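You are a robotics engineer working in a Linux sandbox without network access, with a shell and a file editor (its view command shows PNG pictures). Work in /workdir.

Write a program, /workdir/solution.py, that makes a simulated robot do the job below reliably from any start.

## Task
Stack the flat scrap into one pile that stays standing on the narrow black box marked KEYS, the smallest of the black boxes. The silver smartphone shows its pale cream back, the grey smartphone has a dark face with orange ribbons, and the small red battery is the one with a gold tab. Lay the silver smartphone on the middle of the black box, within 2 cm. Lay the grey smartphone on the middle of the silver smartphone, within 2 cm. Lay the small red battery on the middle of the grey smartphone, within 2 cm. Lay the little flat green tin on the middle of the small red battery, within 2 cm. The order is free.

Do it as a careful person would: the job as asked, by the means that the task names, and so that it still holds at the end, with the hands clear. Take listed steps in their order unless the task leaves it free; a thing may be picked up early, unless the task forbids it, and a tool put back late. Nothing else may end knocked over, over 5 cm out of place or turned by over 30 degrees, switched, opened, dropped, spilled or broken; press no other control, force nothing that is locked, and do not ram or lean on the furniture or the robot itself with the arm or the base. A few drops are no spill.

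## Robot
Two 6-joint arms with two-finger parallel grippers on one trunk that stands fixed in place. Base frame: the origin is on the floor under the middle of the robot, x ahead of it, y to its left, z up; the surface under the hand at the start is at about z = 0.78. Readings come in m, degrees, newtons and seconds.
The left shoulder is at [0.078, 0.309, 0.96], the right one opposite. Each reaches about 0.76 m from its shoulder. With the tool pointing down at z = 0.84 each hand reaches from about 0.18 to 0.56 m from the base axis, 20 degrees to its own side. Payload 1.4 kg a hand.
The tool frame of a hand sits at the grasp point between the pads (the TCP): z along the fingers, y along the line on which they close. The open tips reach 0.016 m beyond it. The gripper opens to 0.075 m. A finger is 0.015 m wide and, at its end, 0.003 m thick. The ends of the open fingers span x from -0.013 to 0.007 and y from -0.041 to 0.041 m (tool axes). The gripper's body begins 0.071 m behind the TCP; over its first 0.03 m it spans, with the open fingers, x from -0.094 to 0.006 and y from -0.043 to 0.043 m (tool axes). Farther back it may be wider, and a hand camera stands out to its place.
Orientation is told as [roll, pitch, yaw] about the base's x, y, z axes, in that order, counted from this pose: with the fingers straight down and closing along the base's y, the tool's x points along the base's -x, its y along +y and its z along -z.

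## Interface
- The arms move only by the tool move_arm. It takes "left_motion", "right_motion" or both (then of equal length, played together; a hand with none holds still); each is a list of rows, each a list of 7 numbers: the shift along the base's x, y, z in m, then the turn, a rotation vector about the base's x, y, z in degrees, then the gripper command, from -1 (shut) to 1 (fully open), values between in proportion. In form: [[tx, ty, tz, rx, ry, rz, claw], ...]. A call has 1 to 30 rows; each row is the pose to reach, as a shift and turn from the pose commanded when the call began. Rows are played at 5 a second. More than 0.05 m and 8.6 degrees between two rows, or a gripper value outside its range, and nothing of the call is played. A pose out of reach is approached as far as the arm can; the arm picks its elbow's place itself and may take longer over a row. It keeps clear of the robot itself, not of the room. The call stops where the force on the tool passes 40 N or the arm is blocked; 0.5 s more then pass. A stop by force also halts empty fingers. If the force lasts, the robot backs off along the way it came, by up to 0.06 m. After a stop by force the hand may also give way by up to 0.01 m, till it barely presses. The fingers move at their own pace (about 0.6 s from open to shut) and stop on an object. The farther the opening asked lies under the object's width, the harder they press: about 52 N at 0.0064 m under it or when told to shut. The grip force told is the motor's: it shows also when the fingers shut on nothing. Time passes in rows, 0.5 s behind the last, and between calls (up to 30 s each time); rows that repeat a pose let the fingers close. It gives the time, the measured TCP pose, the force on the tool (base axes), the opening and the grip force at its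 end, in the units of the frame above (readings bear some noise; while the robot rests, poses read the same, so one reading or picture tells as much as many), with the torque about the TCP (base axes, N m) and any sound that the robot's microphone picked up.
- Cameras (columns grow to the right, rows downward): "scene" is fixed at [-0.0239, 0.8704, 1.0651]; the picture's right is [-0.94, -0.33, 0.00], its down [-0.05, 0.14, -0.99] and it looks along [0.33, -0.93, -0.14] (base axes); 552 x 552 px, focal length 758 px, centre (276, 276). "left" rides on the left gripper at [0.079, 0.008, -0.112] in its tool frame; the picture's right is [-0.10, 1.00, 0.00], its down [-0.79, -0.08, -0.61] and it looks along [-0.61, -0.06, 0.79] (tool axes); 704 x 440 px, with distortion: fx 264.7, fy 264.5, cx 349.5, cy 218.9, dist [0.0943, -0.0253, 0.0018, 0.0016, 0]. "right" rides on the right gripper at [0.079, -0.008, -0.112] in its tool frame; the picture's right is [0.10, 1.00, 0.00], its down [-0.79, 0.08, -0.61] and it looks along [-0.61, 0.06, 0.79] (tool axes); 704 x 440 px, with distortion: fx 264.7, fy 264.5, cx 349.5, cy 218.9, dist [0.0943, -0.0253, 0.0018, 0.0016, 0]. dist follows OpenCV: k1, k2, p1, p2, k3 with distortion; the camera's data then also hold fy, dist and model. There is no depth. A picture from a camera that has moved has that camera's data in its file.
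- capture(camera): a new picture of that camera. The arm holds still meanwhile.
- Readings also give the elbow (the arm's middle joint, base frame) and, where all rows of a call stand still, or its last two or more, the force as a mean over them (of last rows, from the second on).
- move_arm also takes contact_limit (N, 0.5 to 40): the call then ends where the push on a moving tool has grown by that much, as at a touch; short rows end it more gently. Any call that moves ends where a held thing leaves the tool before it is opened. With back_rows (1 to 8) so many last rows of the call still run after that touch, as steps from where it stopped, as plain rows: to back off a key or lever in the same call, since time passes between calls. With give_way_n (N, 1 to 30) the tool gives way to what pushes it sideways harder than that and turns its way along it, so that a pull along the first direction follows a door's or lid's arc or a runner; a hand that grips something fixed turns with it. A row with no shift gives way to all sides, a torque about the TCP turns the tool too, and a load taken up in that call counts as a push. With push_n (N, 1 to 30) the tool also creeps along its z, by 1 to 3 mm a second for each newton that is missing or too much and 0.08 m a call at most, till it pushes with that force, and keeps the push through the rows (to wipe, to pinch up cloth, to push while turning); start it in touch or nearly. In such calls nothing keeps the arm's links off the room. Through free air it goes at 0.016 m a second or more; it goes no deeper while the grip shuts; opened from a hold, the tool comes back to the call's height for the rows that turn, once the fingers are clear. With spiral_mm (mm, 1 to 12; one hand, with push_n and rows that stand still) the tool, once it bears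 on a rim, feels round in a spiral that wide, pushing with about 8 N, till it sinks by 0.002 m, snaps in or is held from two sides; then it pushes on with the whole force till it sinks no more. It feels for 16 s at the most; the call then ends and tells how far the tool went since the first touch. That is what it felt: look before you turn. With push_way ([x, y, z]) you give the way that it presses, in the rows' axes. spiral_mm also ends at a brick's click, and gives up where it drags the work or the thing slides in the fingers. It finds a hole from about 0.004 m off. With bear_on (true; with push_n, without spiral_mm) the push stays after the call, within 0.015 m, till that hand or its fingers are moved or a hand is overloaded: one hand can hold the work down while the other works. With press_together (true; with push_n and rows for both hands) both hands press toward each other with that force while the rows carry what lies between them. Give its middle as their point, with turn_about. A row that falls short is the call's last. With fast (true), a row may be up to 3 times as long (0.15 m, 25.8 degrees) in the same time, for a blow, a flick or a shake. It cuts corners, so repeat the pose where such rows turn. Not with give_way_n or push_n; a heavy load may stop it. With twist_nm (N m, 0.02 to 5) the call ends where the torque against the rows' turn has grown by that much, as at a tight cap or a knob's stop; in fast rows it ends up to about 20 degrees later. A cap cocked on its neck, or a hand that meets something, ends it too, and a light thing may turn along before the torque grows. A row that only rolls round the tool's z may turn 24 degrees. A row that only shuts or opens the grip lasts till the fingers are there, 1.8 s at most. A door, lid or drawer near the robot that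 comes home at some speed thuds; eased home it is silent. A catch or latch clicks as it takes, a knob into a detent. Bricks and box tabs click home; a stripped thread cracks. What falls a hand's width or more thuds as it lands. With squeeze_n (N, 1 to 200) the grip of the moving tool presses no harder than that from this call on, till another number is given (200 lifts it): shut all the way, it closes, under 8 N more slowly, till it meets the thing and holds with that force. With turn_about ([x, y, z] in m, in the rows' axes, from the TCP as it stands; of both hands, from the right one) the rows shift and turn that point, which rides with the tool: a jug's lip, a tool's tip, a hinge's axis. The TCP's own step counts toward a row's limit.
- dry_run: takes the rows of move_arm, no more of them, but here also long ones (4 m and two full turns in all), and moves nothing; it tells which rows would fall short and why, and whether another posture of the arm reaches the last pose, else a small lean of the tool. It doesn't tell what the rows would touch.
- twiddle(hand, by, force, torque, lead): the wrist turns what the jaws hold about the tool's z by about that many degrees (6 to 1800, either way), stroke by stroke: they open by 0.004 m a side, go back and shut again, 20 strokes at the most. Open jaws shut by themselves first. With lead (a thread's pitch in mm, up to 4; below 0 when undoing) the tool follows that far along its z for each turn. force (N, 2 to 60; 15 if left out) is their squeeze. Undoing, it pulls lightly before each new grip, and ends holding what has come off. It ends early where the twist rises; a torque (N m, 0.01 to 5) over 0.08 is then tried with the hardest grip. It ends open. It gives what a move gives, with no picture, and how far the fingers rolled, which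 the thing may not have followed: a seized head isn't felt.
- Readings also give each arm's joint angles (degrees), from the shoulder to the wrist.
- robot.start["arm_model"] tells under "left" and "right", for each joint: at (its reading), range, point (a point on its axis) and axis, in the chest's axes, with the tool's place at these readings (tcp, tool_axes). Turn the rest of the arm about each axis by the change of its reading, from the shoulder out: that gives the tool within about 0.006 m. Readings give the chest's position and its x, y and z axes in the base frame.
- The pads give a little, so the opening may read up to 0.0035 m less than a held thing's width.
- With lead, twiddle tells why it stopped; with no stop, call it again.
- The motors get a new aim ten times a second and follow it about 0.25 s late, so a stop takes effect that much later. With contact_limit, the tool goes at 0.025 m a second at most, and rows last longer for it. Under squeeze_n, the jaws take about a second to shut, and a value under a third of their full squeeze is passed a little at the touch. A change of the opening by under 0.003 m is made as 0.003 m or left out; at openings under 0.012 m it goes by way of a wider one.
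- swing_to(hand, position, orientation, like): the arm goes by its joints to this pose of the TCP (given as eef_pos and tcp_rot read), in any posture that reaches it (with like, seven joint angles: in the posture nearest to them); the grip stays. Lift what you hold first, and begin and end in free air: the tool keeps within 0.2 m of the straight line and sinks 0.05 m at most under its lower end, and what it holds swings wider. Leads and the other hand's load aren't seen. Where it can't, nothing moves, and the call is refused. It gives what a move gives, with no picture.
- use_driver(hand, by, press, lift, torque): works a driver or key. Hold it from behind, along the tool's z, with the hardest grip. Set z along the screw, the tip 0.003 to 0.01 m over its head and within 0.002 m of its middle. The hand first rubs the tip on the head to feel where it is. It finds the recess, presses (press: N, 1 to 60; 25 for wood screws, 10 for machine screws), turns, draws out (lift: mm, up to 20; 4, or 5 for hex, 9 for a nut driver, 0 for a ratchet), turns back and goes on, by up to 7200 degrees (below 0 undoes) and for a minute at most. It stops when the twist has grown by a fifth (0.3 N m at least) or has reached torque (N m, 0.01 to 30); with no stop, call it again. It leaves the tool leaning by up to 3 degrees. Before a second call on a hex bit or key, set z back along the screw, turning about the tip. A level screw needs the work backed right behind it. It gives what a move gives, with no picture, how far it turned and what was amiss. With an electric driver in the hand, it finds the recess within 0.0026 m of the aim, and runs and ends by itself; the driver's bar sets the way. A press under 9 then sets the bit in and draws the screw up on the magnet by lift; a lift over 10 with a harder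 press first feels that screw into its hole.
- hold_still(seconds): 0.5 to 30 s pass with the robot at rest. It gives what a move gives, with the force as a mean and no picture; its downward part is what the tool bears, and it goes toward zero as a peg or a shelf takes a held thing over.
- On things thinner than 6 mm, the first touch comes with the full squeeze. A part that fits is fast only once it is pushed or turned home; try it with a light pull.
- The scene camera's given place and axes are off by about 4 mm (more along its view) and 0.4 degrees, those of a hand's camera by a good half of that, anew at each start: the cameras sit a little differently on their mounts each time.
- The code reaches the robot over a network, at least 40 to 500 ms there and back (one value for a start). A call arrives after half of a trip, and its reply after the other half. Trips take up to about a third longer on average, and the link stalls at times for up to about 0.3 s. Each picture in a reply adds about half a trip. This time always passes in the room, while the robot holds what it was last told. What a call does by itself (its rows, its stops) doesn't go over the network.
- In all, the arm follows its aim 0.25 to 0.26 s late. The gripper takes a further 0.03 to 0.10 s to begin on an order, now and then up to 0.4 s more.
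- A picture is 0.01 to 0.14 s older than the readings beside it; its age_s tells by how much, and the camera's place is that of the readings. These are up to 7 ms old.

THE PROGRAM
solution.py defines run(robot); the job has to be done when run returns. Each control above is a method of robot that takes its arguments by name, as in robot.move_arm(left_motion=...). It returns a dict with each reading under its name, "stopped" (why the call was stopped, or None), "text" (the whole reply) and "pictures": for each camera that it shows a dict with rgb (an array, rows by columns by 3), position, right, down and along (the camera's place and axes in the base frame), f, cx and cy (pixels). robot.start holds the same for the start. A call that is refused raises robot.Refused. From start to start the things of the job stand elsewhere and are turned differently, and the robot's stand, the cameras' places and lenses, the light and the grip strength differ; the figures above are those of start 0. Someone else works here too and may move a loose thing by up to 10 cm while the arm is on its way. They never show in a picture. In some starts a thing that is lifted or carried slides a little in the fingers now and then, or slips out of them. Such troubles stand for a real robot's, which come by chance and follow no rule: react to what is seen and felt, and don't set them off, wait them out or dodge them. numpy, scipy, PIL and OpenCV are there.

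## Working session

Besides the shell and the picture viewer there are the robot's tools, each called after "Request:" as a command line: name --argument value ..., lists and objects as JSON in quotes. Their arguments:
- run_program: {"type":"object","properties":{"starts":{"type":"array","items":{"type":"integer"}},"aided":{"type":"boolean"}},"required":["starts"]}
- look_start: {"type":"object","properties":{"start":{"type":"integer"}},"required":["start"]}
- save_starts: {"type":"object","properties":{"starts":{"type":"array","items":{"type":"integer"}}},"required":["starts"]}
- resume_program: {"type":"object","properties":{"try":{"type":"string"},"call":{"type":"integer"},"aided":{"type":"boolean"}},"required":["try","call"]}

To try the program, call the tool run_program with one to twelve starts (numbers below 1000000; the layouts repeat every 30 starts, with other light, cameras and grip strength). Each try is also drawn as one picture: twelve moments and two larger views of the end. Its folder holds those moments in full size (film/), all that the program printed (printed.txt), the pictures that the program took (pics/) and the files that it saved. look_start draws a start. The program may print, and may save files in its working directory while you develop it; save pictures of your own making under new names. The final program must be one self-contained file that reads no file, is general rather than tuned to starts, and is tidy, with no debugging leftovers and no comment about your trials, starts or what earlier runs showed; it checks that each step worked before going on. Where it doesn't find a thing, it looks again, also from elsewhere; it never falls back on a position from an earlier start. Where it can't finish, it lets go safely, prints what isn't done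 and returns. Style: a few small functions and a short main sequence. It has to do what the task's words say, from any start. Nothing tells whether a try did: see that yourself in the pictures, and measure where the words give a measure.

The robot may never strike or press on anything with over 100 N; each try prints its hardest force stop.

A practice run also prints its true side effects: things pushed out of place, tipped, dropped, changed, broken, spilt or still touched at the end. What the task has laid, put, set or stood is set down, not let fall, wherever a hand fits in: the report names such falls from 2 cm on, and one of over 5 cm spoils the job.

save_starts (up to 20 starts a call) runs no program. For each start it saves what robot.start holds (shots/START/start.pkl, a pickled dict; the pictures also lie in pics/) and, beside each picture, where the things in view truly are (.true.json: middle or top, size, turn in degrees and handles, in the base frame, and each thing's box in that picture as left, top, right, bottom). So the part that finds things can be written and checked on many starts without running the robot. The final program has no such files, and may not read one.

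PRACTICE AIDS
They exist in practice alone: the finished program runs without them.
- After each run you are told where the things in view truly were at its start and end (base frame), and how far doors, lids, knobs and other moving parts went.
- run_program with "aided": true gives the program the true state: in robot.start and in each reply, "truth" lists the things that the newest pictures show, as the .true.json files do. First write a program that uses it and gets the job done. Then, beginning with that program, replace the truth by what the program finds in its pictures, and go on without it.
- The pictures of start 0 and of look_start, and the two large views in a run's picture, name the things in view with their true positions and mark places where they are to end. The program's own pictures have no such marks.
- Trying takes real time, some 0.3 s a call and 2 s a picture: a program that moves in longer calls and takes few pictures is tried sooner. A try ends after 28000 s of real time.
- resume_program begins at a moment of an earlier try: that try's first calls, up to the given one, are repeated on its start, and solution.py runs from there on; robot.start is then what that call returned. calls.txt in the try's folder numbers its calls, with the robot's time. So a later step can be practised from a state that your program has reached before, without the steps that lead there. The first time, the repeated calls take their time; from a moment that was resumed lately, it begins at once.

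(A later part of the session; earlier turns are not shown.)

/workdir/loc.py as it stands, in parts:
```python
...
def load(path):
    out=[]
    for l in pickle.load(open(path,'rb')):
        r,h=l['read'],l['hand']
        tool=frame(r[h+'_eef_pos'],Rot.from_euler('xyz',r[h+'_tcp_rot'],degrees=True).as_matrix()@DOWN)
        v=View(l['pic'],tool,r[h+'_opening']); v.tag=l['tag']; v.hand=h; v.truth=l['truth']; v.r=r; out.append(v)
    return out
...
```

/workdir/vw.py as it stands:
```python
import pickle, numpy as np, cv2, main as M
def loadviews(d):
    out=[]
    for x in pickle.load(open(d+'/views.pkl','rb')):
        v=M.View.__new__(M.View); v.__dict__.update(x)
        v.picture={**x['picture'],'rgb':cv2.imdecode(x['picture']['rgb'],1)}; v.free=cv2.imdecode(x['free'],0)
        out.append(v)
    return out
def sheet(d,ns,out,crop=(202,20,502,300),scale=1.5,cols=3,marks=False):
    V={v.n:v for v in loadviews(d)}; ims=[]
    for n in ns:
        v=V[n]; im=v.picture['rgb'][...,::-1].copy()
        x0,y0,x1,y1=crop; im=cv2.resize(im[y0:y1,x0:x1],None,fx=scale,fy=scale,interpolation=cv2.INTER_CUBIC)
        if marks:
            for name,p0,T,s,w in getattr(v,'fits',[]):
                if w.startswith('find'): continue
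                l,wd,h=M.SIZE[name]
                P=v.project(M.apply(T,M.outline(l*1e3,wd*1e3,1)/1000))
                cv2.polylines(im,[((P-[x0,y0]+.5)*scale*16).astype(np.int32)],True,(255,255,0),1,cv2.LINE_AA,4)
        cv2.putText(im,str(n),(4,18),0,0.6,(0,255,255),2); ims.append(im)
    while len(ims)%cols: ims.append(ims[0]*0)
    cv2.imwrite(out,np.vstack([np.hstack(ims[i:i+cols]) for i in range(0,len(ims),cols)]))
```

View /workdir/viz/s8a.png

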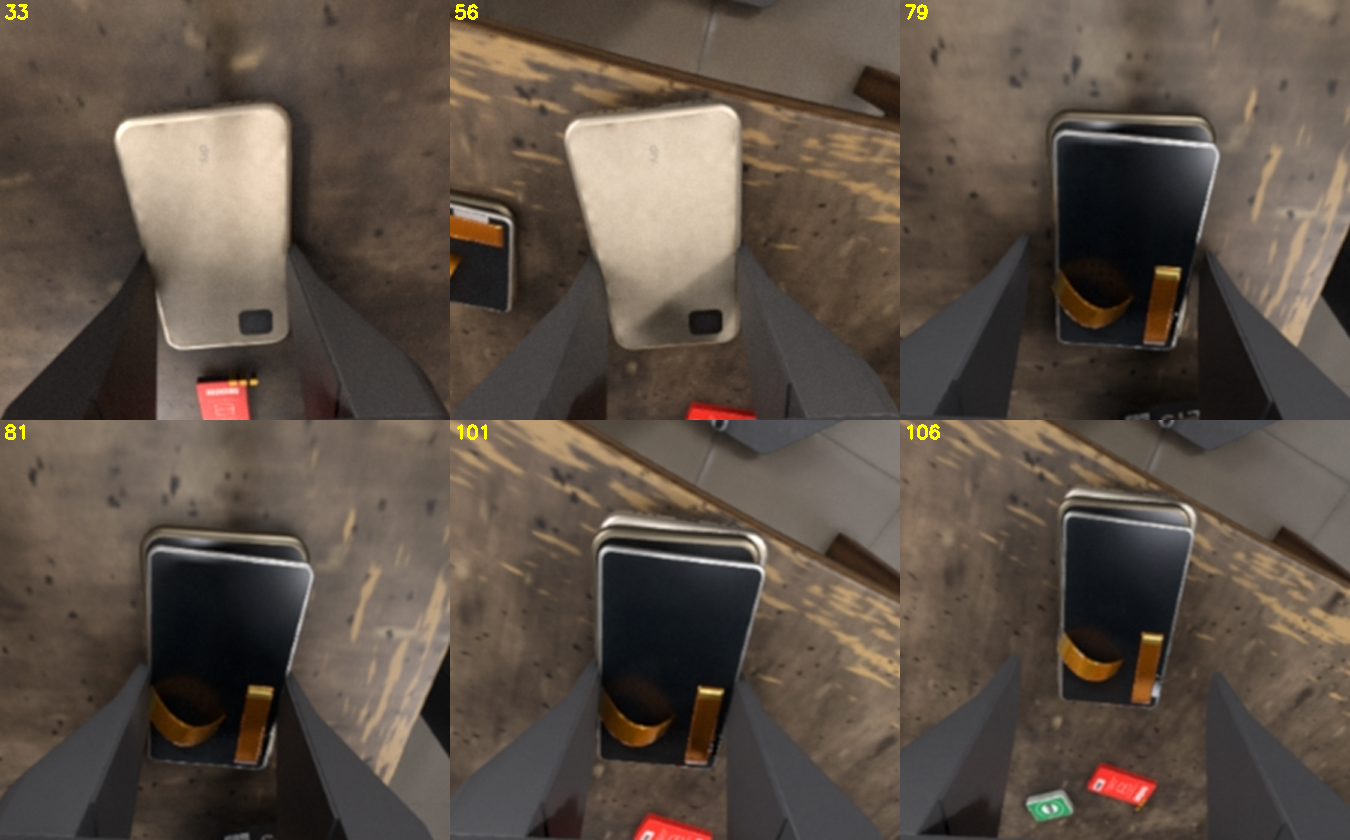

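```bash
cd /workdir && export OMP_NUM_THREADS=1 OPENBLAS_NUM_THREADS=1; python -c "
from vw import *
sheet('runs/008_start0',[129,135,145,151,156,176,190,199,204],'viz/s8b.png',crop=(252,70,452,250),scale=2.25)"
```

```text
(no output)
```

View /workdir/viz/s8b.png

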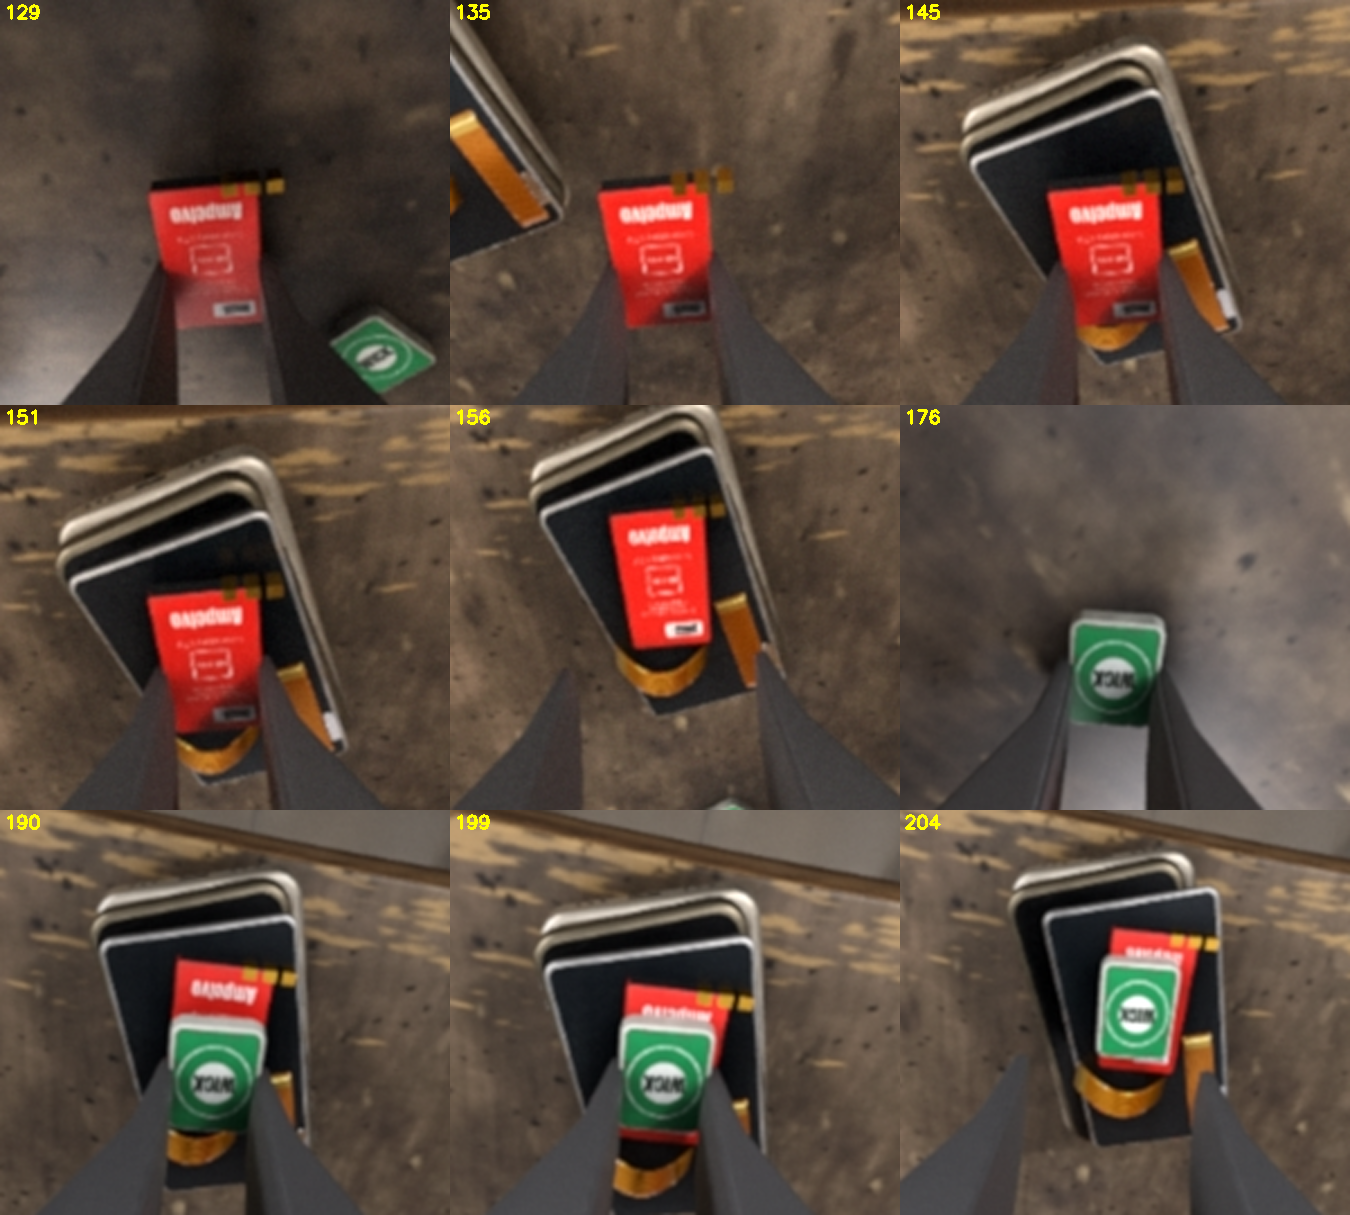

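```bash
cd /workdir && export OMP_NUM_THREADS=1 OPENBLAS_NUM_THREADS=1; python -c "
import pickle,glob,numpy as np
for d in sorted(glob.glob('runs/00[56]_*')):
    L=pickle.load(open(d+'/log.pkl','rb')); last={}
    for l in L:
        for n,t in l['truth'].items():
            if n in last and np.linalg.norm(np.array(t['centre'])-last[n])>0.004: print(d,l['tag'],l['hand'],l['read'][l['hand']+'_eef_pos'],l['read']['clock'],n,last[n],t['centre'])
            last[n]=np.array(t['centre'])
    if '24' in d: print([(l['tag'],l['hand'],l['read'][l['hand']+'_eef_pos'],l['read']['clock']) for l in L])
"; cat kin.py | head -60; cat fing.py | head -40
```

```text
runs/005_start1 survey right [0.3976, -0.3605, 0.9819] 6.3 SIM adapter [ 0.796 -0.154  0.78 ] [0.732, -0.277, 0.781]
runs/005_start1 survey left [0.4591, 0.1469, 0.9598] 10.2 USB cable plug [0.718 0.228 0.898] [0.781, 0.274, 0.848]
runs/005_start1 survey left [0.3147, 0.2102, 0.9763] 11.6 USB cable plug [0.781 0.274 0.848] [0.718, 0.228, 0.898]
runs/005_start1 survey left [0.3971, 0.3612, 0.9826] 13.1 USB cable plug [0.718 0.228 0.898] [0.739, 0.23, 0.863]
runs/005_start1 survey left [0.3971, 0.3612, 0.9826] 13.1 USB cable [0.762 0.234 1.096] [0.739, 0.238, 1.101]
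runs/005_start1 grey right [0.4153, -0.1691, 0.8486] 17.1 SIM adapter [ 0.732 -0.277  0.781] [0.796, -0.154, 0.78]
runs/005_start1 grey right [0.4153, -0.1691, 0.8486] 17.1 charging socket [0.645 0.226 0.781] [0.655, 0.045, 0.781]
runs/005_start1 box right [0.4593, -0.0204, 0.8503] 22.0 SIM adapter [ 0.796 -0.154  0.78 ] [0.814, -0.103, 0.78]
runs/005_start1 box right [0.4593, -0.0204, 0.8503] 22.0 charging socket [0.655 0.045 0.781] [0.645, 0.226, 0.781]
runs/005_start1 box right [0.4593, -0.0204, 0.8503] 22.0 USB cable [0.739 0.238 1.101] [0.72, 0.232, 1.118]
runs/005_start1 tin right [0.5418, -0.1946, 0.8352] 25.6 SIM adapter [ 0.814 -0.103  0.78 ] [0.796, -0.154, 0.78]
runs/005_start1 tin right [0.5418, -0.1946, 0.8352] 25.6 charging socket [0.645 0.226 0.781] [0.655, 0.045, 0.781]
runs/005_start1 silver left [0.4786, 0.1987, 0.836] 32.8 USB cable plug [0.739 0.23  0.863] [0.781, 0.274, 0.848]
runs/005_start1 battery left [0.5843, 0.1212, 0.8332] 37.9 charging socket [0.655 0.045 0.781] [0.645, 0.226, 0.781]
runs/005_start2 survey right [0.4587, -0.1466, 0.9603] 5.0 SIM adapter [ 0.732 -0.277  0.781] [0.796, -0.154, 0.78]
runs/005_start2 survey right [0.3964, -0.3604, 0.9807] 9.6 SIM adapter [ 0.796 -0.154  0.78 ] [0.732, -0.277, 0.781]
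runs/005_start2 survey left [0.4557, 0.1483, 0.9598] 15.0 USB cable plug [0.718 0.228 0.898] [0.76, 0.218, 0.859]
runs/005_start2 survey left [0.3141, 0.2082, 0.9761] 17.2 USB cable plug [0.76  0.218 0.859] [0.739, 0.23, 0.863]
runs/005_start2 grey right [0.4173, -0.1678, 0.849] 24.6 SIM adapter [ 0.732 -0.277  0.781] [0.796, -0.154, 0.78]
runs/005_start2 box right [0.4197, -0.0491, 0.8585] 32.0 SIM adapter [ 0.796 -0.154  0.78 ] [0.732, -0.277, 0.781]
runs/005_start2 box right [0.4197, -0.0491, 0.8585] 32.0 USB cable plug [0.739 0.23  0.863] [0.76, 0.218, 0.859]
runs/005_start2 tin right [0.5072, -0.1898, 0.8368] 36.8 SIM adapter [ 0.732 -0.277  0.781] [0.796, -0.154, 0.78]
runs/005_start2 silver left [0.4666, 0.0789, 0.835] 45.5 charging socket [0.655 0.045 0.781] [0.766, -0.175, 0.781]
runs/005_start2 battery left [0.5645, 0.1316, 0.846] 51.9 charging socket [ 0.766 -0.175  0.781] [0.655, 0.045, 0.781]
runs/005_start3 survey right [0.4582, -0.148, 0.9595] 6.2 SIM adapter [ 0.632 -0.327  0.781] [0.714, -0.153, 0.78]
runs/005_start3 survey right [0.3146, -0.2097, 0.9772] 8.2 USB cable [0.662 0.184 1.096] [0.62, 0.182, 1.118]
runs/005_start3 survey right [0.3146, -0.2097, 0.9772] 8.2 SIM adapter [ 0.714 -0.153  0.78 ] [0.632, -0.327, 0.781]
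runs/005_start3 survey left [0.3325, 0.0407, 0.9724] 13.1 charging socket [ 0.666 -0.225  0.781] [0.545, 0.176, 0.781]
runs/005_start3 survey left [0.4594, 0.1492, 0.9606] 15.1 USB cable plug [0.618 0.178 0.898] [0.66, 0.168, 0.859]
runs/005_start3 survey left [0.4594, 0.1492, 0.9606] 15.1 USB cable [0.62  0.182 1.118] [0.662, 0.184, 1.096]
runs/005_start3 survey left [0.4594, 0.1492, 0.9606] 15.1 charging socket [0.545 0.176 0.781] [0.555, -0.005, 0.781]
runs/005_start3 survey left [0.3142, 0.2104, 0.9749] 17.0 USB cable plug [0.66  0.168 0.859] [0.639, 0.18, 0.863]
runs/005_start3 survey left [0.3142, 0.2104, 0.9749] 17.0 charging socket [ 0.555 -0.005  0.781] [0.545, 0.176, 0.781]
runs/005_start3 survey left [0.3831, 0.3357, 0.9831] 19.2 USB cable [0.662 0.184 1.096] [0.639, 0.188, 1.101]
runs/005_start3 grey right [0.3211, -0.2173, 0.8538] 23.9 USB cable [0.639 0.188 1.101] [0.684, 0.225, 1.095]
runs/005_start3 grey right [0.3211, -0.2173, 0.8538] 23.9 charging socket [0.545 0.176 0.781] [0.555, -0.005, 0.781]
runs/005_start3 box right [0.2586, -0.1844, 0.8528] 27.9 USB cable plug [0.639 0.18  0.863] [0.681, 0.224, 0.848]
runs/005_start3 box right [0.2586, -0.1844, 0.8528] 27.9 charging socket [ 0.555 -0.005  0.781] [0.545, 0.176, 0.781]
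runs/005_start3 tin right [0.4121, -0.0684, 0.8343] 33.9 USB cable [0.684 0.225 1.095] [0.639, 0.188, 1.101]
runs/005_start3 tin right [0.4121, -0.0684, 0.8343] 33.9 SIM adapter [ 0.632 -0.327  0.781] [0.714, -0.153, 0.78]
runs/005_start3 silver left [0.3467, 0.0324, 0.8387] 42.2 USB cable plug [0.681 0.224 0.848] [0.639, 0.18, 0.863]
runs/005_start3 battery left [0.4096, 0.0084, 0.8354] 46.1 charging socket [0.545 0.176 0.781] [0.666, -0.225, 0.781]
runs/006_start12 survey right [0.437, -0.1298, 0.96] 4.9 SIM adapter [ 0.682 -0.327  0.781] [0.764, -0.153, 0.78]
runs/006_start12 survey right [0.3053, -0.2402, 0.9773] 7.1 SIM adapter [ 0.764 -0.153  0.78 ] [0.682, -0.327, 0.781]
runs/006_start12 survey left [0.3175, 0.0488, 0.9757] 12.0 USB cable plug [0.689 0.18  0.863] [0.71, 0.168, 0.859]
runs/006_start12 survey left [0.3175, 0.0488, 0.9757] 12.0 USB cable [0.67  0.182 1.118] [0.712, 0.184, 1.096]
runs/006_start12 survey left [0.4367, 0.129, 0.961] 14.2 USB cable plug [0.71  0.168 0.859] [0.731, 0.224, 0.848]
runs/006_start12 survey left [0.4367, 0.129, 0.961] 14.2 charging socket [ 0.605 -0.005  0.781] [0.595, 0.176, 0.781]
runs/006_start12 survey left [0.3098, 0.2405, 0.9758] 16.5 USB cable plug [0.731 0.224 0.848] [0.71, 0.168, 0.859]
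runs/006_start12 grey right [0.3707, -0.2194, 0.8532] 23.4 SIM adapter [ 0.682 -0.327  0.781] [0.746, -0.204, 0.78]
runs/006_start12 grey right [0.3707, -0.2194, 0.8532] 23.4 charging socket [0.595 0.176 0.781] [0.605, -0.005, 0.781]
runs/006_start12 tin right [0.5327, -0.2055, 0.8425] 35.0 charging socket [ 0.605 -0.005  0.781] [0.716, -0.225, 0.781]
runs/006_start12 silver left [0.4131, 0.1083, 0.837] 43.7 SIM adapter [ 0.746 -0.204  0.78 ] [0.764, -0.153, 0.78]
runs/006_start12 silver left [0.4131, 0.1083, 0.837] 43.7 charging socket [ 0.716 -0.225  0.781] [0.605, -0.005, 0.781]
runs/006_start12 battery left [0.5273, -0.0248, 0.835] 50.2 charging socket [ 0.605 -0.005  0.781] [0.716, -0.225, 0.781]
runs/006_start13 survey left [0.3057, 0.2396, 0.977] 13.5 USB cable plug [0.76  0.268 0.859] [0.718, 0.278, 0.898]
runs/006_start13 survey left [0.3057, 0.2396, 0.977] 13.5 USB cable [0.762 0.284 1.096] [0.72, 0.282, 1.118]
runs/006_start13 grey right [0.4172, -0.1188, 0.8503] 19.6 SIM adapter [ 0.796 -0.104  0.78 ] [0.732, -0.227, 0.781]
runs/006_start13 box right [0.3936, 0.0133, 0.8502] 25.3 USB cable plug [0.718 0.278 0.898] [0.739, 0.28, 0.863]
runs/006_start13 tin right [0.5276, 0.0306, 0.8732] 29.6 SIM adapter [ 0.732 -0.227  0.781] [0.796, -0.104, 0.78]
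runs/006_start13 tin right [0.5276, 0.0306, 0.8732] 29.6 charging socket [ 0.766 -0.125  0.781] [0.819, -0.093, 0.781]
runs/006_start13 silver left [0.5512, 0.1804, 0.8907] 37.8 charging socket [ 0.819 -0.093  0.781] [0.655, 0.095, 0.781]
runs/006_start13 silver left [0.5512, 0.1804, 0.8907] 37.8 USB cable [0.72  0.282 1.118] [0.739, 0.288, 1.101]
runs/006_start13 battery left [0.4267, 0.0776, 0.8377] 41.7 charging socket [0.655 0.095 0.781] [0.766, -0.125, 0.781]
runs/006_start14 survey right [0.4381, -0.1275, 0.9595] 3.6 charging socket [0.545 0.226 0.781] [0.555, 0.045, 0.781]
runs/006_start14 survey right [0.4381, -0.1275, 0.9595] 3.6 SIM adapter [ 0.632 -0.277  0.781] [0.714, -0.103, 0.78]
runs/006_start14 survey right [0.3065, -0.2415, 0.9759] 5.2 USB cable plug [0.618 0.228 0.898] [0.639, 0.23, 0.863]
runs/006_start14 survey right [0.3065, -0.2415, 0.9759] 5.2 SIM adapter [ 0.714 -0.103  0.78 ] [0.632, -0.277, 0.781]
runs/006_start14 survey right [0.3065, -0.2415, 0.9759] 5.2 USB cable [0.662 0.234 1.096] [0.639, 0.238, 1.101]
runs/006_start14 survey left [0.3194, 0.0512, 0.9754] 9.4 USB cable plug [0.639 0.23  0.863] [0.66, 0.218, 0.859]
runs/006_start14 survey left [0.4391, 0.127, 0.9601] 11.2 charging socket [0.555 0.045 0.781] [0.545, 0.226, 0.781]
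runs/006_start14 survey left [0.4391, 0.127, 0.9601] 11.2 USB cable [0.639 0.238 1.101] [0.662, 0.234, 1.096]
runs/006_start14 survey left [0.3045, 0.2402, 0.9787] 13.0 charging socket [0.545 0.226 0.781] [0.555, 0.045, 0.781]
runs/006_start14 survey left [0.3045, 0.2402, 0.9787] 13.0 USB cable plug [0.66  0.218 0.859] [0.639, 0.23, 0.863]
runs/006_start14 grey right [0.3238, -0.166, 0.8553] 18.9 USB cable plug [0.639 0.23  0.863] [0.618, 0.228, 0.898]
runs/006_start14 box right [0.2838, -0.0354, 0.8541] 22.6 charging socket [0.555 0.045 0.781] [0.545, 0.226, 0.781]
runs/006_start14 silver left [0.4352, 0.225, 0.8389] 36.1 charging socket [0.545 0.226 0.781] [0.555, 0.045, 0.781]
runs/006_start14 battery left [0.4693, 0.0164, 0.8335] 41.4 charging socket [0.555 0.045 0.781] [0.545, 0.226, 0.781]
runs/006_start14 battery left [0.4693, 0.0164, 0.8335] 41.4 USB cable plug [0.618 0.228 0.898] [0.66, 0.218, 0.859]
runs/006_start14 battery left [0.4693, 0.0164, 0.8335] 41.4 SIM adapter [ 0.632 -0.277  0.781] [0.714, -0.103, 0.78]
runs/006_start20 survey right [0.438, -0.1253, 0.9624] 5.8 SIM adapter [ 0.696 -0.204  0.78 ] [0.632, -0.327, 0.781]
runs/006_start20 survey right [0.3034, -0.2467, 0.9747] 8.7 USB cable [0.662 0.184 1.096] [0.62, 0.182, 1.118]
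runs/006_start20 survey left [0.3178, 0.0495, 0.9747] 14.2 USB cable plug [0.618 0.178 0.898] [0.66, 0.168, 0.859]
runs/006_start20 survey left [0.3178, 0.0495, 0.9747] 14.2 USB cable [0.62  0.182 1.118] [0.639, 0.188, 1.101]
runs/006_start20 survey left [0.3178, 0.0495, 0.9747] 14.2 charging socket [ 0.555 -0.005  0.781] [0.545, 0.176, 0.781]
runs/006_start20 survey left [0.4379, 0.1288, 0.9584] 17.0 USB cable [0.639 0.188 1.101] [0.662, 0.184, 1.096]
runs/006_start20 survey left [0.4379, 0.1288, 0.9584] 17.0 charging socket [0.545 0.176 0.781] [0.555, -0.005, 0.781]
runs/006_start20 survey left [0.3065, 0.2419, 0.9797] 19.7 charging socket [ 0.555 -0.005  0.781] [0.545, 0.176, 0.781]
runs/006_start20 grey right [0.3181, -0.2185, 0.8528] 27.6 charging socket [0.545 0.176 0.781] [0.555, -0.005, 0.781]
runs/006_start20 grey right [0.3181, -0.2185, 0.8528] 27.6 SIM adapter [ 0.632 -0.327  0.781] [0.696, -0.204, 0.78]
runs/006_start20 box right [0.4147, -0.1254, 0.8506] 33.5 SIM adapter [ 0.696 -0.204  0.78 ] [0.714, -0.153, 0.78]
runs/006_start20 tin right [0.4562, -0.2851, 0.8397] 42.9 charging socket [ 0.555 -0.005  0.781] [0.666, -0.225, 0.781]
runs/006_start20 tin right [0.4562, -0.2851, 0.8397] 42.9 SIM adapter [ 0.714 -0.153  0.78 ] [0.696, -0.204, 0.78]
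runs/006_start20 silver left [0.3762, 0.0763, 0.8412] 53.3 charging socket [ 0.666 -0.225  0.781] [0.719, -0.193, 0.781]
runs/006_start20 battery left [0.452, -0.0695, 0.8341] 60.9 USB cable plug [0.66  0.168 0.859] [0.618, 0.178, 0.898]
runs/006_start20 battery left [0.452, -0.0695, 0.8341] 60.9 charging socket [ 0.719 -0.193  0.781] [0.666, -0.225, 0.781]
runs/006_start20 battery left [0.452, -0.0695, 0.8341] 60.9 SIM adapter [ 0.696 -0.204  0.78 ] [0.714, -0.153, 0.78]
runs/006_start24 survey right [0.4402, -0.1285, 0.9626] 6.7 SIM adapter [ 0.632 -0.277  0.781] [0.714, -0.103, 0.78]
runs/006_start24 survey right [0.3051, -0.2451, 0.9774] 9.1 USB cable plug [0.618 0.228 0.898] [0.639, 0.23, 0.863]
runs/006_start24 survey right [0.3051, -0.2451, 0.9774] 9.1 SIM adapter [ 0.714 -0.103  0.78 ] [0.632, -0.277, 0.781]
runs/006_start24 survey right [0.3051, -0.2451, 0.9774] 9.1 USB cable [0.662 0.234 1.096] [0.639, 0.238, 1.101]
runs/006_start24 survey left [0.3199, 0.0531, 0.9687] 14.1 USB cable plug [0.639 0.23  0.863] [0.66, 0.218, 0.859]
runs/006_start24 survey left [0.4405, 0.1258, 0.9631] 16.4 charging socket [0.555 0.045 0.781] [0.545, 0.226, 0.781]
runs/006_start24 survey left [0.4405, 0.1258, 0.9631] 16.4 USB cable plug [0.66  0.218 0.859] [0.681, 0.274, 0.848]
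runs/006_start24 survey left [0.4405, 0.1258, 0.9631] 16.4 USB cable [0.639 0.238 1.101] [0.662, 0.234, 1.096]
runs/006_start24 survey left [0.3047, 0.2411, 0.977] 19.2 charging socket [0.545 0.226 0.781] [0.555, 0.045, 0.781]
runs/006_start24 survey left [0.3047, 0.2411, 0.977] 19.2 USB cable plug [0.681 0.274 0.848] [0.639, 0.23, 0.863]
runs/006_start24 survey left [0.3047, 0.2411, 0.977] 19.2 USB cable [0.662 0.234 1.096] [0.639, 0.238, 1.101]
runs/006_start24 box right [0.2838, -0.0675, 0.8536] 32.2 box [ 0.283 -0.069  0.79 ] [0.329, -0.031, 0.79]
runs/006_start24 box right [0.2838, -0.0675, 0.8536] 32.2 charging socket [0.555 0.045 0.781] [0.666, -0.175, 0.781]
runs/006_start24 box right [0.2838, -0.0675, 0.8536] 32.2 SIM adapter [ 0.632 -0.277  0.781] [0.696, -0.154, 0.78]
runs/006_start24 tin right [0.4241, -0.1406, 0.8348] 37.2 charging socket [ 0.666 -0.175  0.781] [0.555, 0.045, 0.781]
runs/006_start24 tin right [0.4241, -0.1406, 0.8348] 37.2 SIM adapter [ 0.696 -0.154  0.78 ] [0.632, -0.277, 0.781]
runs/006_start24 silver left [0.3806, 0.1211, 0.8336] 46.3 charging socket [0.555 0.045 0.781] [0.545, 0.226, 0.781]
runs/006_start24 battery left [0.4566, 0.1276, 0.8364] 51.0 SIM adapter [ 0.632 -0.277  0.781] [0.714, -0.103, 0.78]
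[('survey', 'right', [0.3173, -0.0481, 0.9705], 4.2), ('survey', 'right', [0.4402, -0.1285, 0.9626], 6.7), ('survey', 'right', [0.3051, -0.2451, 0.9774], 9.1), ('survey', 'left', [0.3199, 0.0531, 0.9687], 14.1), ('survey', 'left', [0.4405, 0.1258, 0.9631], 16.4), ('survey', 'left', [0.3047, 0.2411, 0.977], 19.2), ('grey', 'right', [0.3214, -0.1661, 0.8509], 26.5), ('box', 'right', [0.2838, -0.0675, 0.8536], 32.2), ('tin', 'right', [0.4241, -0.1406, 0.8348], 37.2), ('silver', 'left', [0.3806, 0.1211, 0.8336], 46.3), ('battery', 'left', [0.4566, 0.1276, 0.8364], 51.0)]
runs/006_start27 survey right [0.4377, -0.1282, 0.962] 4.6 SIM adapter [ 0.746 -0.154  0.78 ] [0.764, -0.103, 0.78]
runs/006_start27 survey right [0.3087, -0.2384, 0.979] 6.8 SIM adapter [ 0.764 -0.103  0.78 ] [0.682, -0.277, 0.781]
runs/006_start27 survey left [0.3179, 0.0495, 0.9731] 11.4 USB cable plug [0.668 0.228 0.898] [0.71, 0.218, 0.859]
runs/006_start27 survey left [0.3179, 0.0495, 0.9731] 11.4 USB cable [0.67  0.232 1.118] [0.689, 0.238, 1.101]
runs/006_start27 survey left [0.4383, 0.1293, 0.9619] 13.6 USB cable [0.689 0.238 1.101] [0.712, 0.234, 1.096]
runs/006_start27 survey left [0.3043, 0.2404, 0.9783] 15.6 USB cable plug [0.71  0.218 0.859] [0.689, 0.23, 0.863]
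runs/006_start27 survey left [0.3043, 0.2404, 0.9783] 15.6 USB cable [0.712 0.234 1.096] [0.689, 0.238, 1.101]
runs/006_start27 box right [0.3091, -0.1555, 0.8552] 26.5 USB cable plug [0.689 0.23  0.863] [0.668, 0.228, 0.898]
runs/006_start27 tin right [0.4131, -0.0587, 0.8366] 32.1 charging socket [0.605 0.045 0.781] [0.595, 0.226, 0.781]
runs/006_start27 silver left [0.4899, 0.0917, 0.8347] 40.7 USB cable plug [0.668 0.228 0.898] [0.731, 0.274, 0.848]
runs/006_start27 battery left [0.4353, -0.0086, 0.8473] 46.7 USB cable plug [0.731 0.274 0.848] [0.71, 0.218, 0.859]
runs/006_start4 survey left [0.4388, 0.1317, 0.9605] 11.6 USB cable plug [0.718 0.228 0.898] [0.76, 0.218, 0.859]
runs/006_start4 survey left [0.3041, 0.24, 0.9769] 13.3 USB cable plug [0.76  0.218 0.859] [0.718, 0.228, 0.898]
runs/006_start4 survey left [0.3041, 0.24, 0.9769] 13.3 USB cable [0.739 0.238 1.101] [0.72, 0.232, 1.118]
runs/006_start4 box right [0.4065, -0.0563, 0.8514] 24.5 charging socket [0.655 0.045 0.781] [0.819, -0.143, 0.781]
runs/006_start4 tin right [0.4941, -0.1958, 0.8414] 29.5 charging socket [ 0.819 -0.143  0.781] [0.655, 0.045, 0.781]
runs/006_start4 battery left [0.417, 0.0388, 0.8379] 40.9 SIM adapter [ 0.796 -0.154  0.78 ] [0.814, -0.103, 0.78]
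runs/006_start5 survey right [0.4379, -0.126, 0.9611] 4.8 charging socket [ 0.605 -0.005  0.781] [0.595, 0.176, 0.781]
runs/006_start5 survey right [0.3062, -0.2441, 0.978] 7.1 charging socket [0.595 0.176 0.781] [0.605, -0.005, 0.781]
runs/006_start5 survey right [0.3062, -0.2441, 0.978] 7.1 SIM adapter [ 0.764 -0.153  0.78 ] [0.682, -0.327, 0.781]
runs/006_start5 survey left [0.3213, 0.0484, 0.9758] 11.8 USB cable plug [0.668 0.178 0.898] [0.71, 0.168, 0.859]
runs/006_start5 survey left [0.3213, 0.0484, 0.9758] 11.8 USB cable [0.67  0.182 1.118] [0.689, 0.188, 1.101]
runs/006_start5 box right [0.4955, -0.1042, 0.8521] 28.4 charging socket [ 0.605 -0.005  0.781] [0.769, -0.193, 0.781]
runs/006_start5 tin right [0.4326, -0.1705, 0.8373] 34.8 charging socket [ 0.769 -0.193  0.781] [0.605, -0.005, 0.781]
runs/006_start5 battery left [0.4732, 0.0188, 0.8342] 50.0 charging socket [ 0.605 -0.005  0.781] [0.716, -0.225, 0.781]
runs/006_start9 survey right [0.3056, -0.2371, 0.9781] 6.8 SIM adapter [ 0.746 -0.104  0.78 ] [0.682, -0.227, 0.781]
runs/006_start9 survey left [0.3204, 0.048, 0.9756] 11.5 USB cable plug [0.689 0.28  0.863] [0.668, 0.278, 0.898]
runs/006_start9 survey left [0.3204, 0.048, 0.9756] 11.5 USB cable [0.689 0.288 1.101] [0.67, 0.282, 1.118]
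runs/006_start9 survey left [0.436, 0.1299, 0.9603] 13.6 USB cable plug [0.668 0.278 0.898] [0.71, 0.268, 0.859]
runs/006_start9 survey left [0.436, 0.1299, 0.9603] 13.6 USB cable [0.67  0.282 1.118] [0.712, 0.284, 1.096]
runs/006_start9 survey left [0.436, 0.1299, 0.9603] 13.6 charging socket [0.605 0.095 0.781] [0.595, 0.276, 0.781]
runs/006_start9 survey left [0.3054, 0.2399, 0.9773] 15.9 USB cable plug [0.71  0.268 0.859] [0.689, 0.28, 0.863]
runs/006_start9 survey left [0.3054, 0.2399, 0.9773] 15.9 USB cable [0.712 0.284 1.096] [0.689, 0.288, 1.101]
runs/006_start9 grey right [0.3706, -0.1157, 0.8547] 22.6 charging socket [0.595 0.276 0.781] [0.605, 0.095, 0.781]
runs/006_start9 box right [0.3678, 0.0274, 0.8493] 27.2 USB cable plug [0.689 0.28  0.863] [0.71, 0.268, 0.859]
runs/006_start9 tin right [0.4624, -0.106, 0.8427] 32.9 SIM adapter [ 0.682 -0.227  0.781] [0.746, -0.104, 0.78]
runs/006_start9 tin right [0.4624, -0.106, 0.8427] 32.9 charging socket [0.605 0.095 0.781] [0.716, -0.125, 0.781]
runs/006_start9 silver left [0.4762, 0.2143, 0.8353] 41.7 phone display [ 0.37  -0.118  0.795] [0.836, 0.278, 0.781]
runs/006_start9 silver left [0.4762, 0.2143, 0.8353] 41.7 charging socket [ 0.716 -0.125  0.781] [0.605, 0.095, 0.781]
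runs/006_start9 silver left [0.4762, 0.2143, 0.8353] 41.7 lid [ 0.801 -0.206  0.805] [0.795, 0.252, 0.807]
runs/006_start9 battery left [0.4942, 0.1211, 0.8378] 46.1 phone display [0.836 0.278 0.781] [0.37, -0.118, 0.795]
runs/006_start9 battery left [0.4942, 0.1211, 0.8378] 46.1 charging socket [0.605 0.095 0.781] [0.716, -0.125, 0.781]
import numpy as np, pickle, json
from scipy.spatial.transform import Rotation as Rot
from scipy.optimize import least_squares
DOWN=np.diag([-1.,1,-1])
class Kin:
    def __init__(s,start,h):
        m=start['arm_model'][h]; s.idx=[i for i in range(7) if np.any(m['axis'][i])]
        s.at=np.array(m['at'])[s.idx]; s.rng=np.array(m['range'])[s.idx]
        s.pt=np.array(m['point'])[s.idx]+start['chest position']; s.ax=np.array(m['axis'])[s.idx]
        s.ax/=np.linalg.norm(s.ax,axis=1)[:,None]
        s.p=np.array(m['tcp'])+start['chest position']; s.R=Rot.from_matrix(np.array(m['tool_axes']).T).as_matrix()
    def fk(s,q):
        Rs=Rot.from_rotvec(s.ax*np.radians(q-s.at)[:,None]).as_matrix()
        p,R=s.p,s.R
        for i in range(5,-1,-1):
            p=s.pt[i]+Rs[i]@(p-s.pt[i]); R=Rs[i]@R
        return p,R
    def ik(s,p,R,q0=None):
        def f(q):
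            a,b=s.fk(q); return np.r_[(a-p)*1000,Rot.from_matrix(b@R.T).as_rotvec(degrees=True)*3]
        q0=s.at if q0 is None else q0
        r=least_squares(f,np.clip(q0,s.rng[:,0]+1,s.rng[:,1]-1),bounds=(s.rng[:,0],s.rng[:,1]),max_nfev=40)
        return r.x,np.linalg.norm(r.fun)
def ori(yaw,lean=0):
    return Rot.from_euler('ZY',[yaw,-lean],degrees=True).as_matrix()@DOWN
def things(s):
    th={}
    for c in ['right','left','scene']:
        for t in json.load(open(f'shots/{s}/pics/000_{c}.true.json'))['things']:
            n=t['name']
            if n=='old smartphone': n='silver' if t['size'][0]>0.092 else 'grey'
            n={'spares box':'box','small scrap battery':'battery','solder wick tin':'tin'}.get(n,n)
            th[n]=t
    return th
if __name__=='__main__':
    st=pickle.load(open('shots/0/start.pkl','rb'))
    K={h:Kin(st,h) for h in['left','right']}
    print(K['right'].fk(np.array([30.1, 28.1, 76.4, 75.1, 89.8, 29.8])))
    k=K['right']
    for lean in [0,10,20,30]:
      for yaw in [0,45,90,-90]:
        out=[]
        for z in [0.796,0.86]:
            ok=[r for r in np.arange(0.1,0.75,0.01) if k.ik(np.array([0.06+r,-0.3,z]),ori(yaw,lean),np.array([0,50,60,60,90,-yaw]))[1]<1]
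            out.append((round(min(ok),2),round(max(ok),2)) if ok else None)
        print(lean,yaw,out)
    for r in [0.2,0.3,0.4,0.45,0.5,0.52]:
        print(r,k.ik(np.array([0.06+r,-0.3,0.796]),ori(0))[0].round(1))
from det import *
import json
np.set_printoptions(precision=1,suppress=True,linewidth=200)
st=pickle.load(open('shots/0/start.pkl','rb')); p=st['pictures']['right']
tool=frame(st['right_eef_pos'],Rot.from_euler('xyz',st['right_tcp_rot'],degrees=True).as_matrix()@DOWN)
v=View(p,tool,0.075); C=np.linalg.inv(tool)@v.read; print(C[:3,3]*1000)
def back(px,axis,val):
    n=cv2.undistortPoints(np.array([[px]],float),v.K,v.dist)[0,0]; d=C[:3,:3]@np.r_[n,1]
    return (C[:3,3]+d*(val-C[axis,3])/d[axis])*1000
im=cv2.resize(p['rgb'][160:360,120:560],None,fx=3,fy=3,interpolation=cv2.INTER_CUBIC)
im=(255*(im/255)**0.7).astype(np.uint8)
for x in range(120,560,20): cv2.putText(im,str(x),((x-120)*3,12),0,.35,(255,255,0)); cv2.line(im,((x-120)*3+1,14),((x-120)*3+1,22),(255,255,0))
for y in range(160,360,20): cv2.putText(im,str(y),(0,(y-160)*3+5),0,.35,(255,255,0))
cv2.imwrite('viz/a.png',im[...,::-1])
print('outer',[back(q,0,0.006) for q in [(417,188),(430,208),(450,237),(475,258),(505,283),(535,315)]])
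print('crease',[back(q,1,0.0375) for q in [(415,188),(445,248),(480,313)]])
print('inner',[back(q,1,0.0375) for q in [(413,190),(410,210),(409,230),(409,280),(410,340)]])
print('innerL',[back(q,1,-0.0375) for q in [(278,178),(280,200),(278,230),(271,265),(265,297)]])
s=pickle.load(open('shots/8/start.pkl','rb'))
im2=cv2.resize(s['pictures']['scene']['rgb'][60:330,220:552],None,fx=2,fy=2,interpolation=cv2.INTER_CUBIC)
s=pickle.load(open('shots/3/start.pkl','rb'))
im3=cv2.resize(s['pictures']['scene']['rgb'][0:270,0:328],None,fx=2,fy=2,interpolation=cv2.INTER_CUBIC)
cv2.imwrite('viz/a.png',np.vstack([im,np.hstack([im2,(255*(im3/255)**0.7).astype(np.uint8)])])[...,::-1])
```

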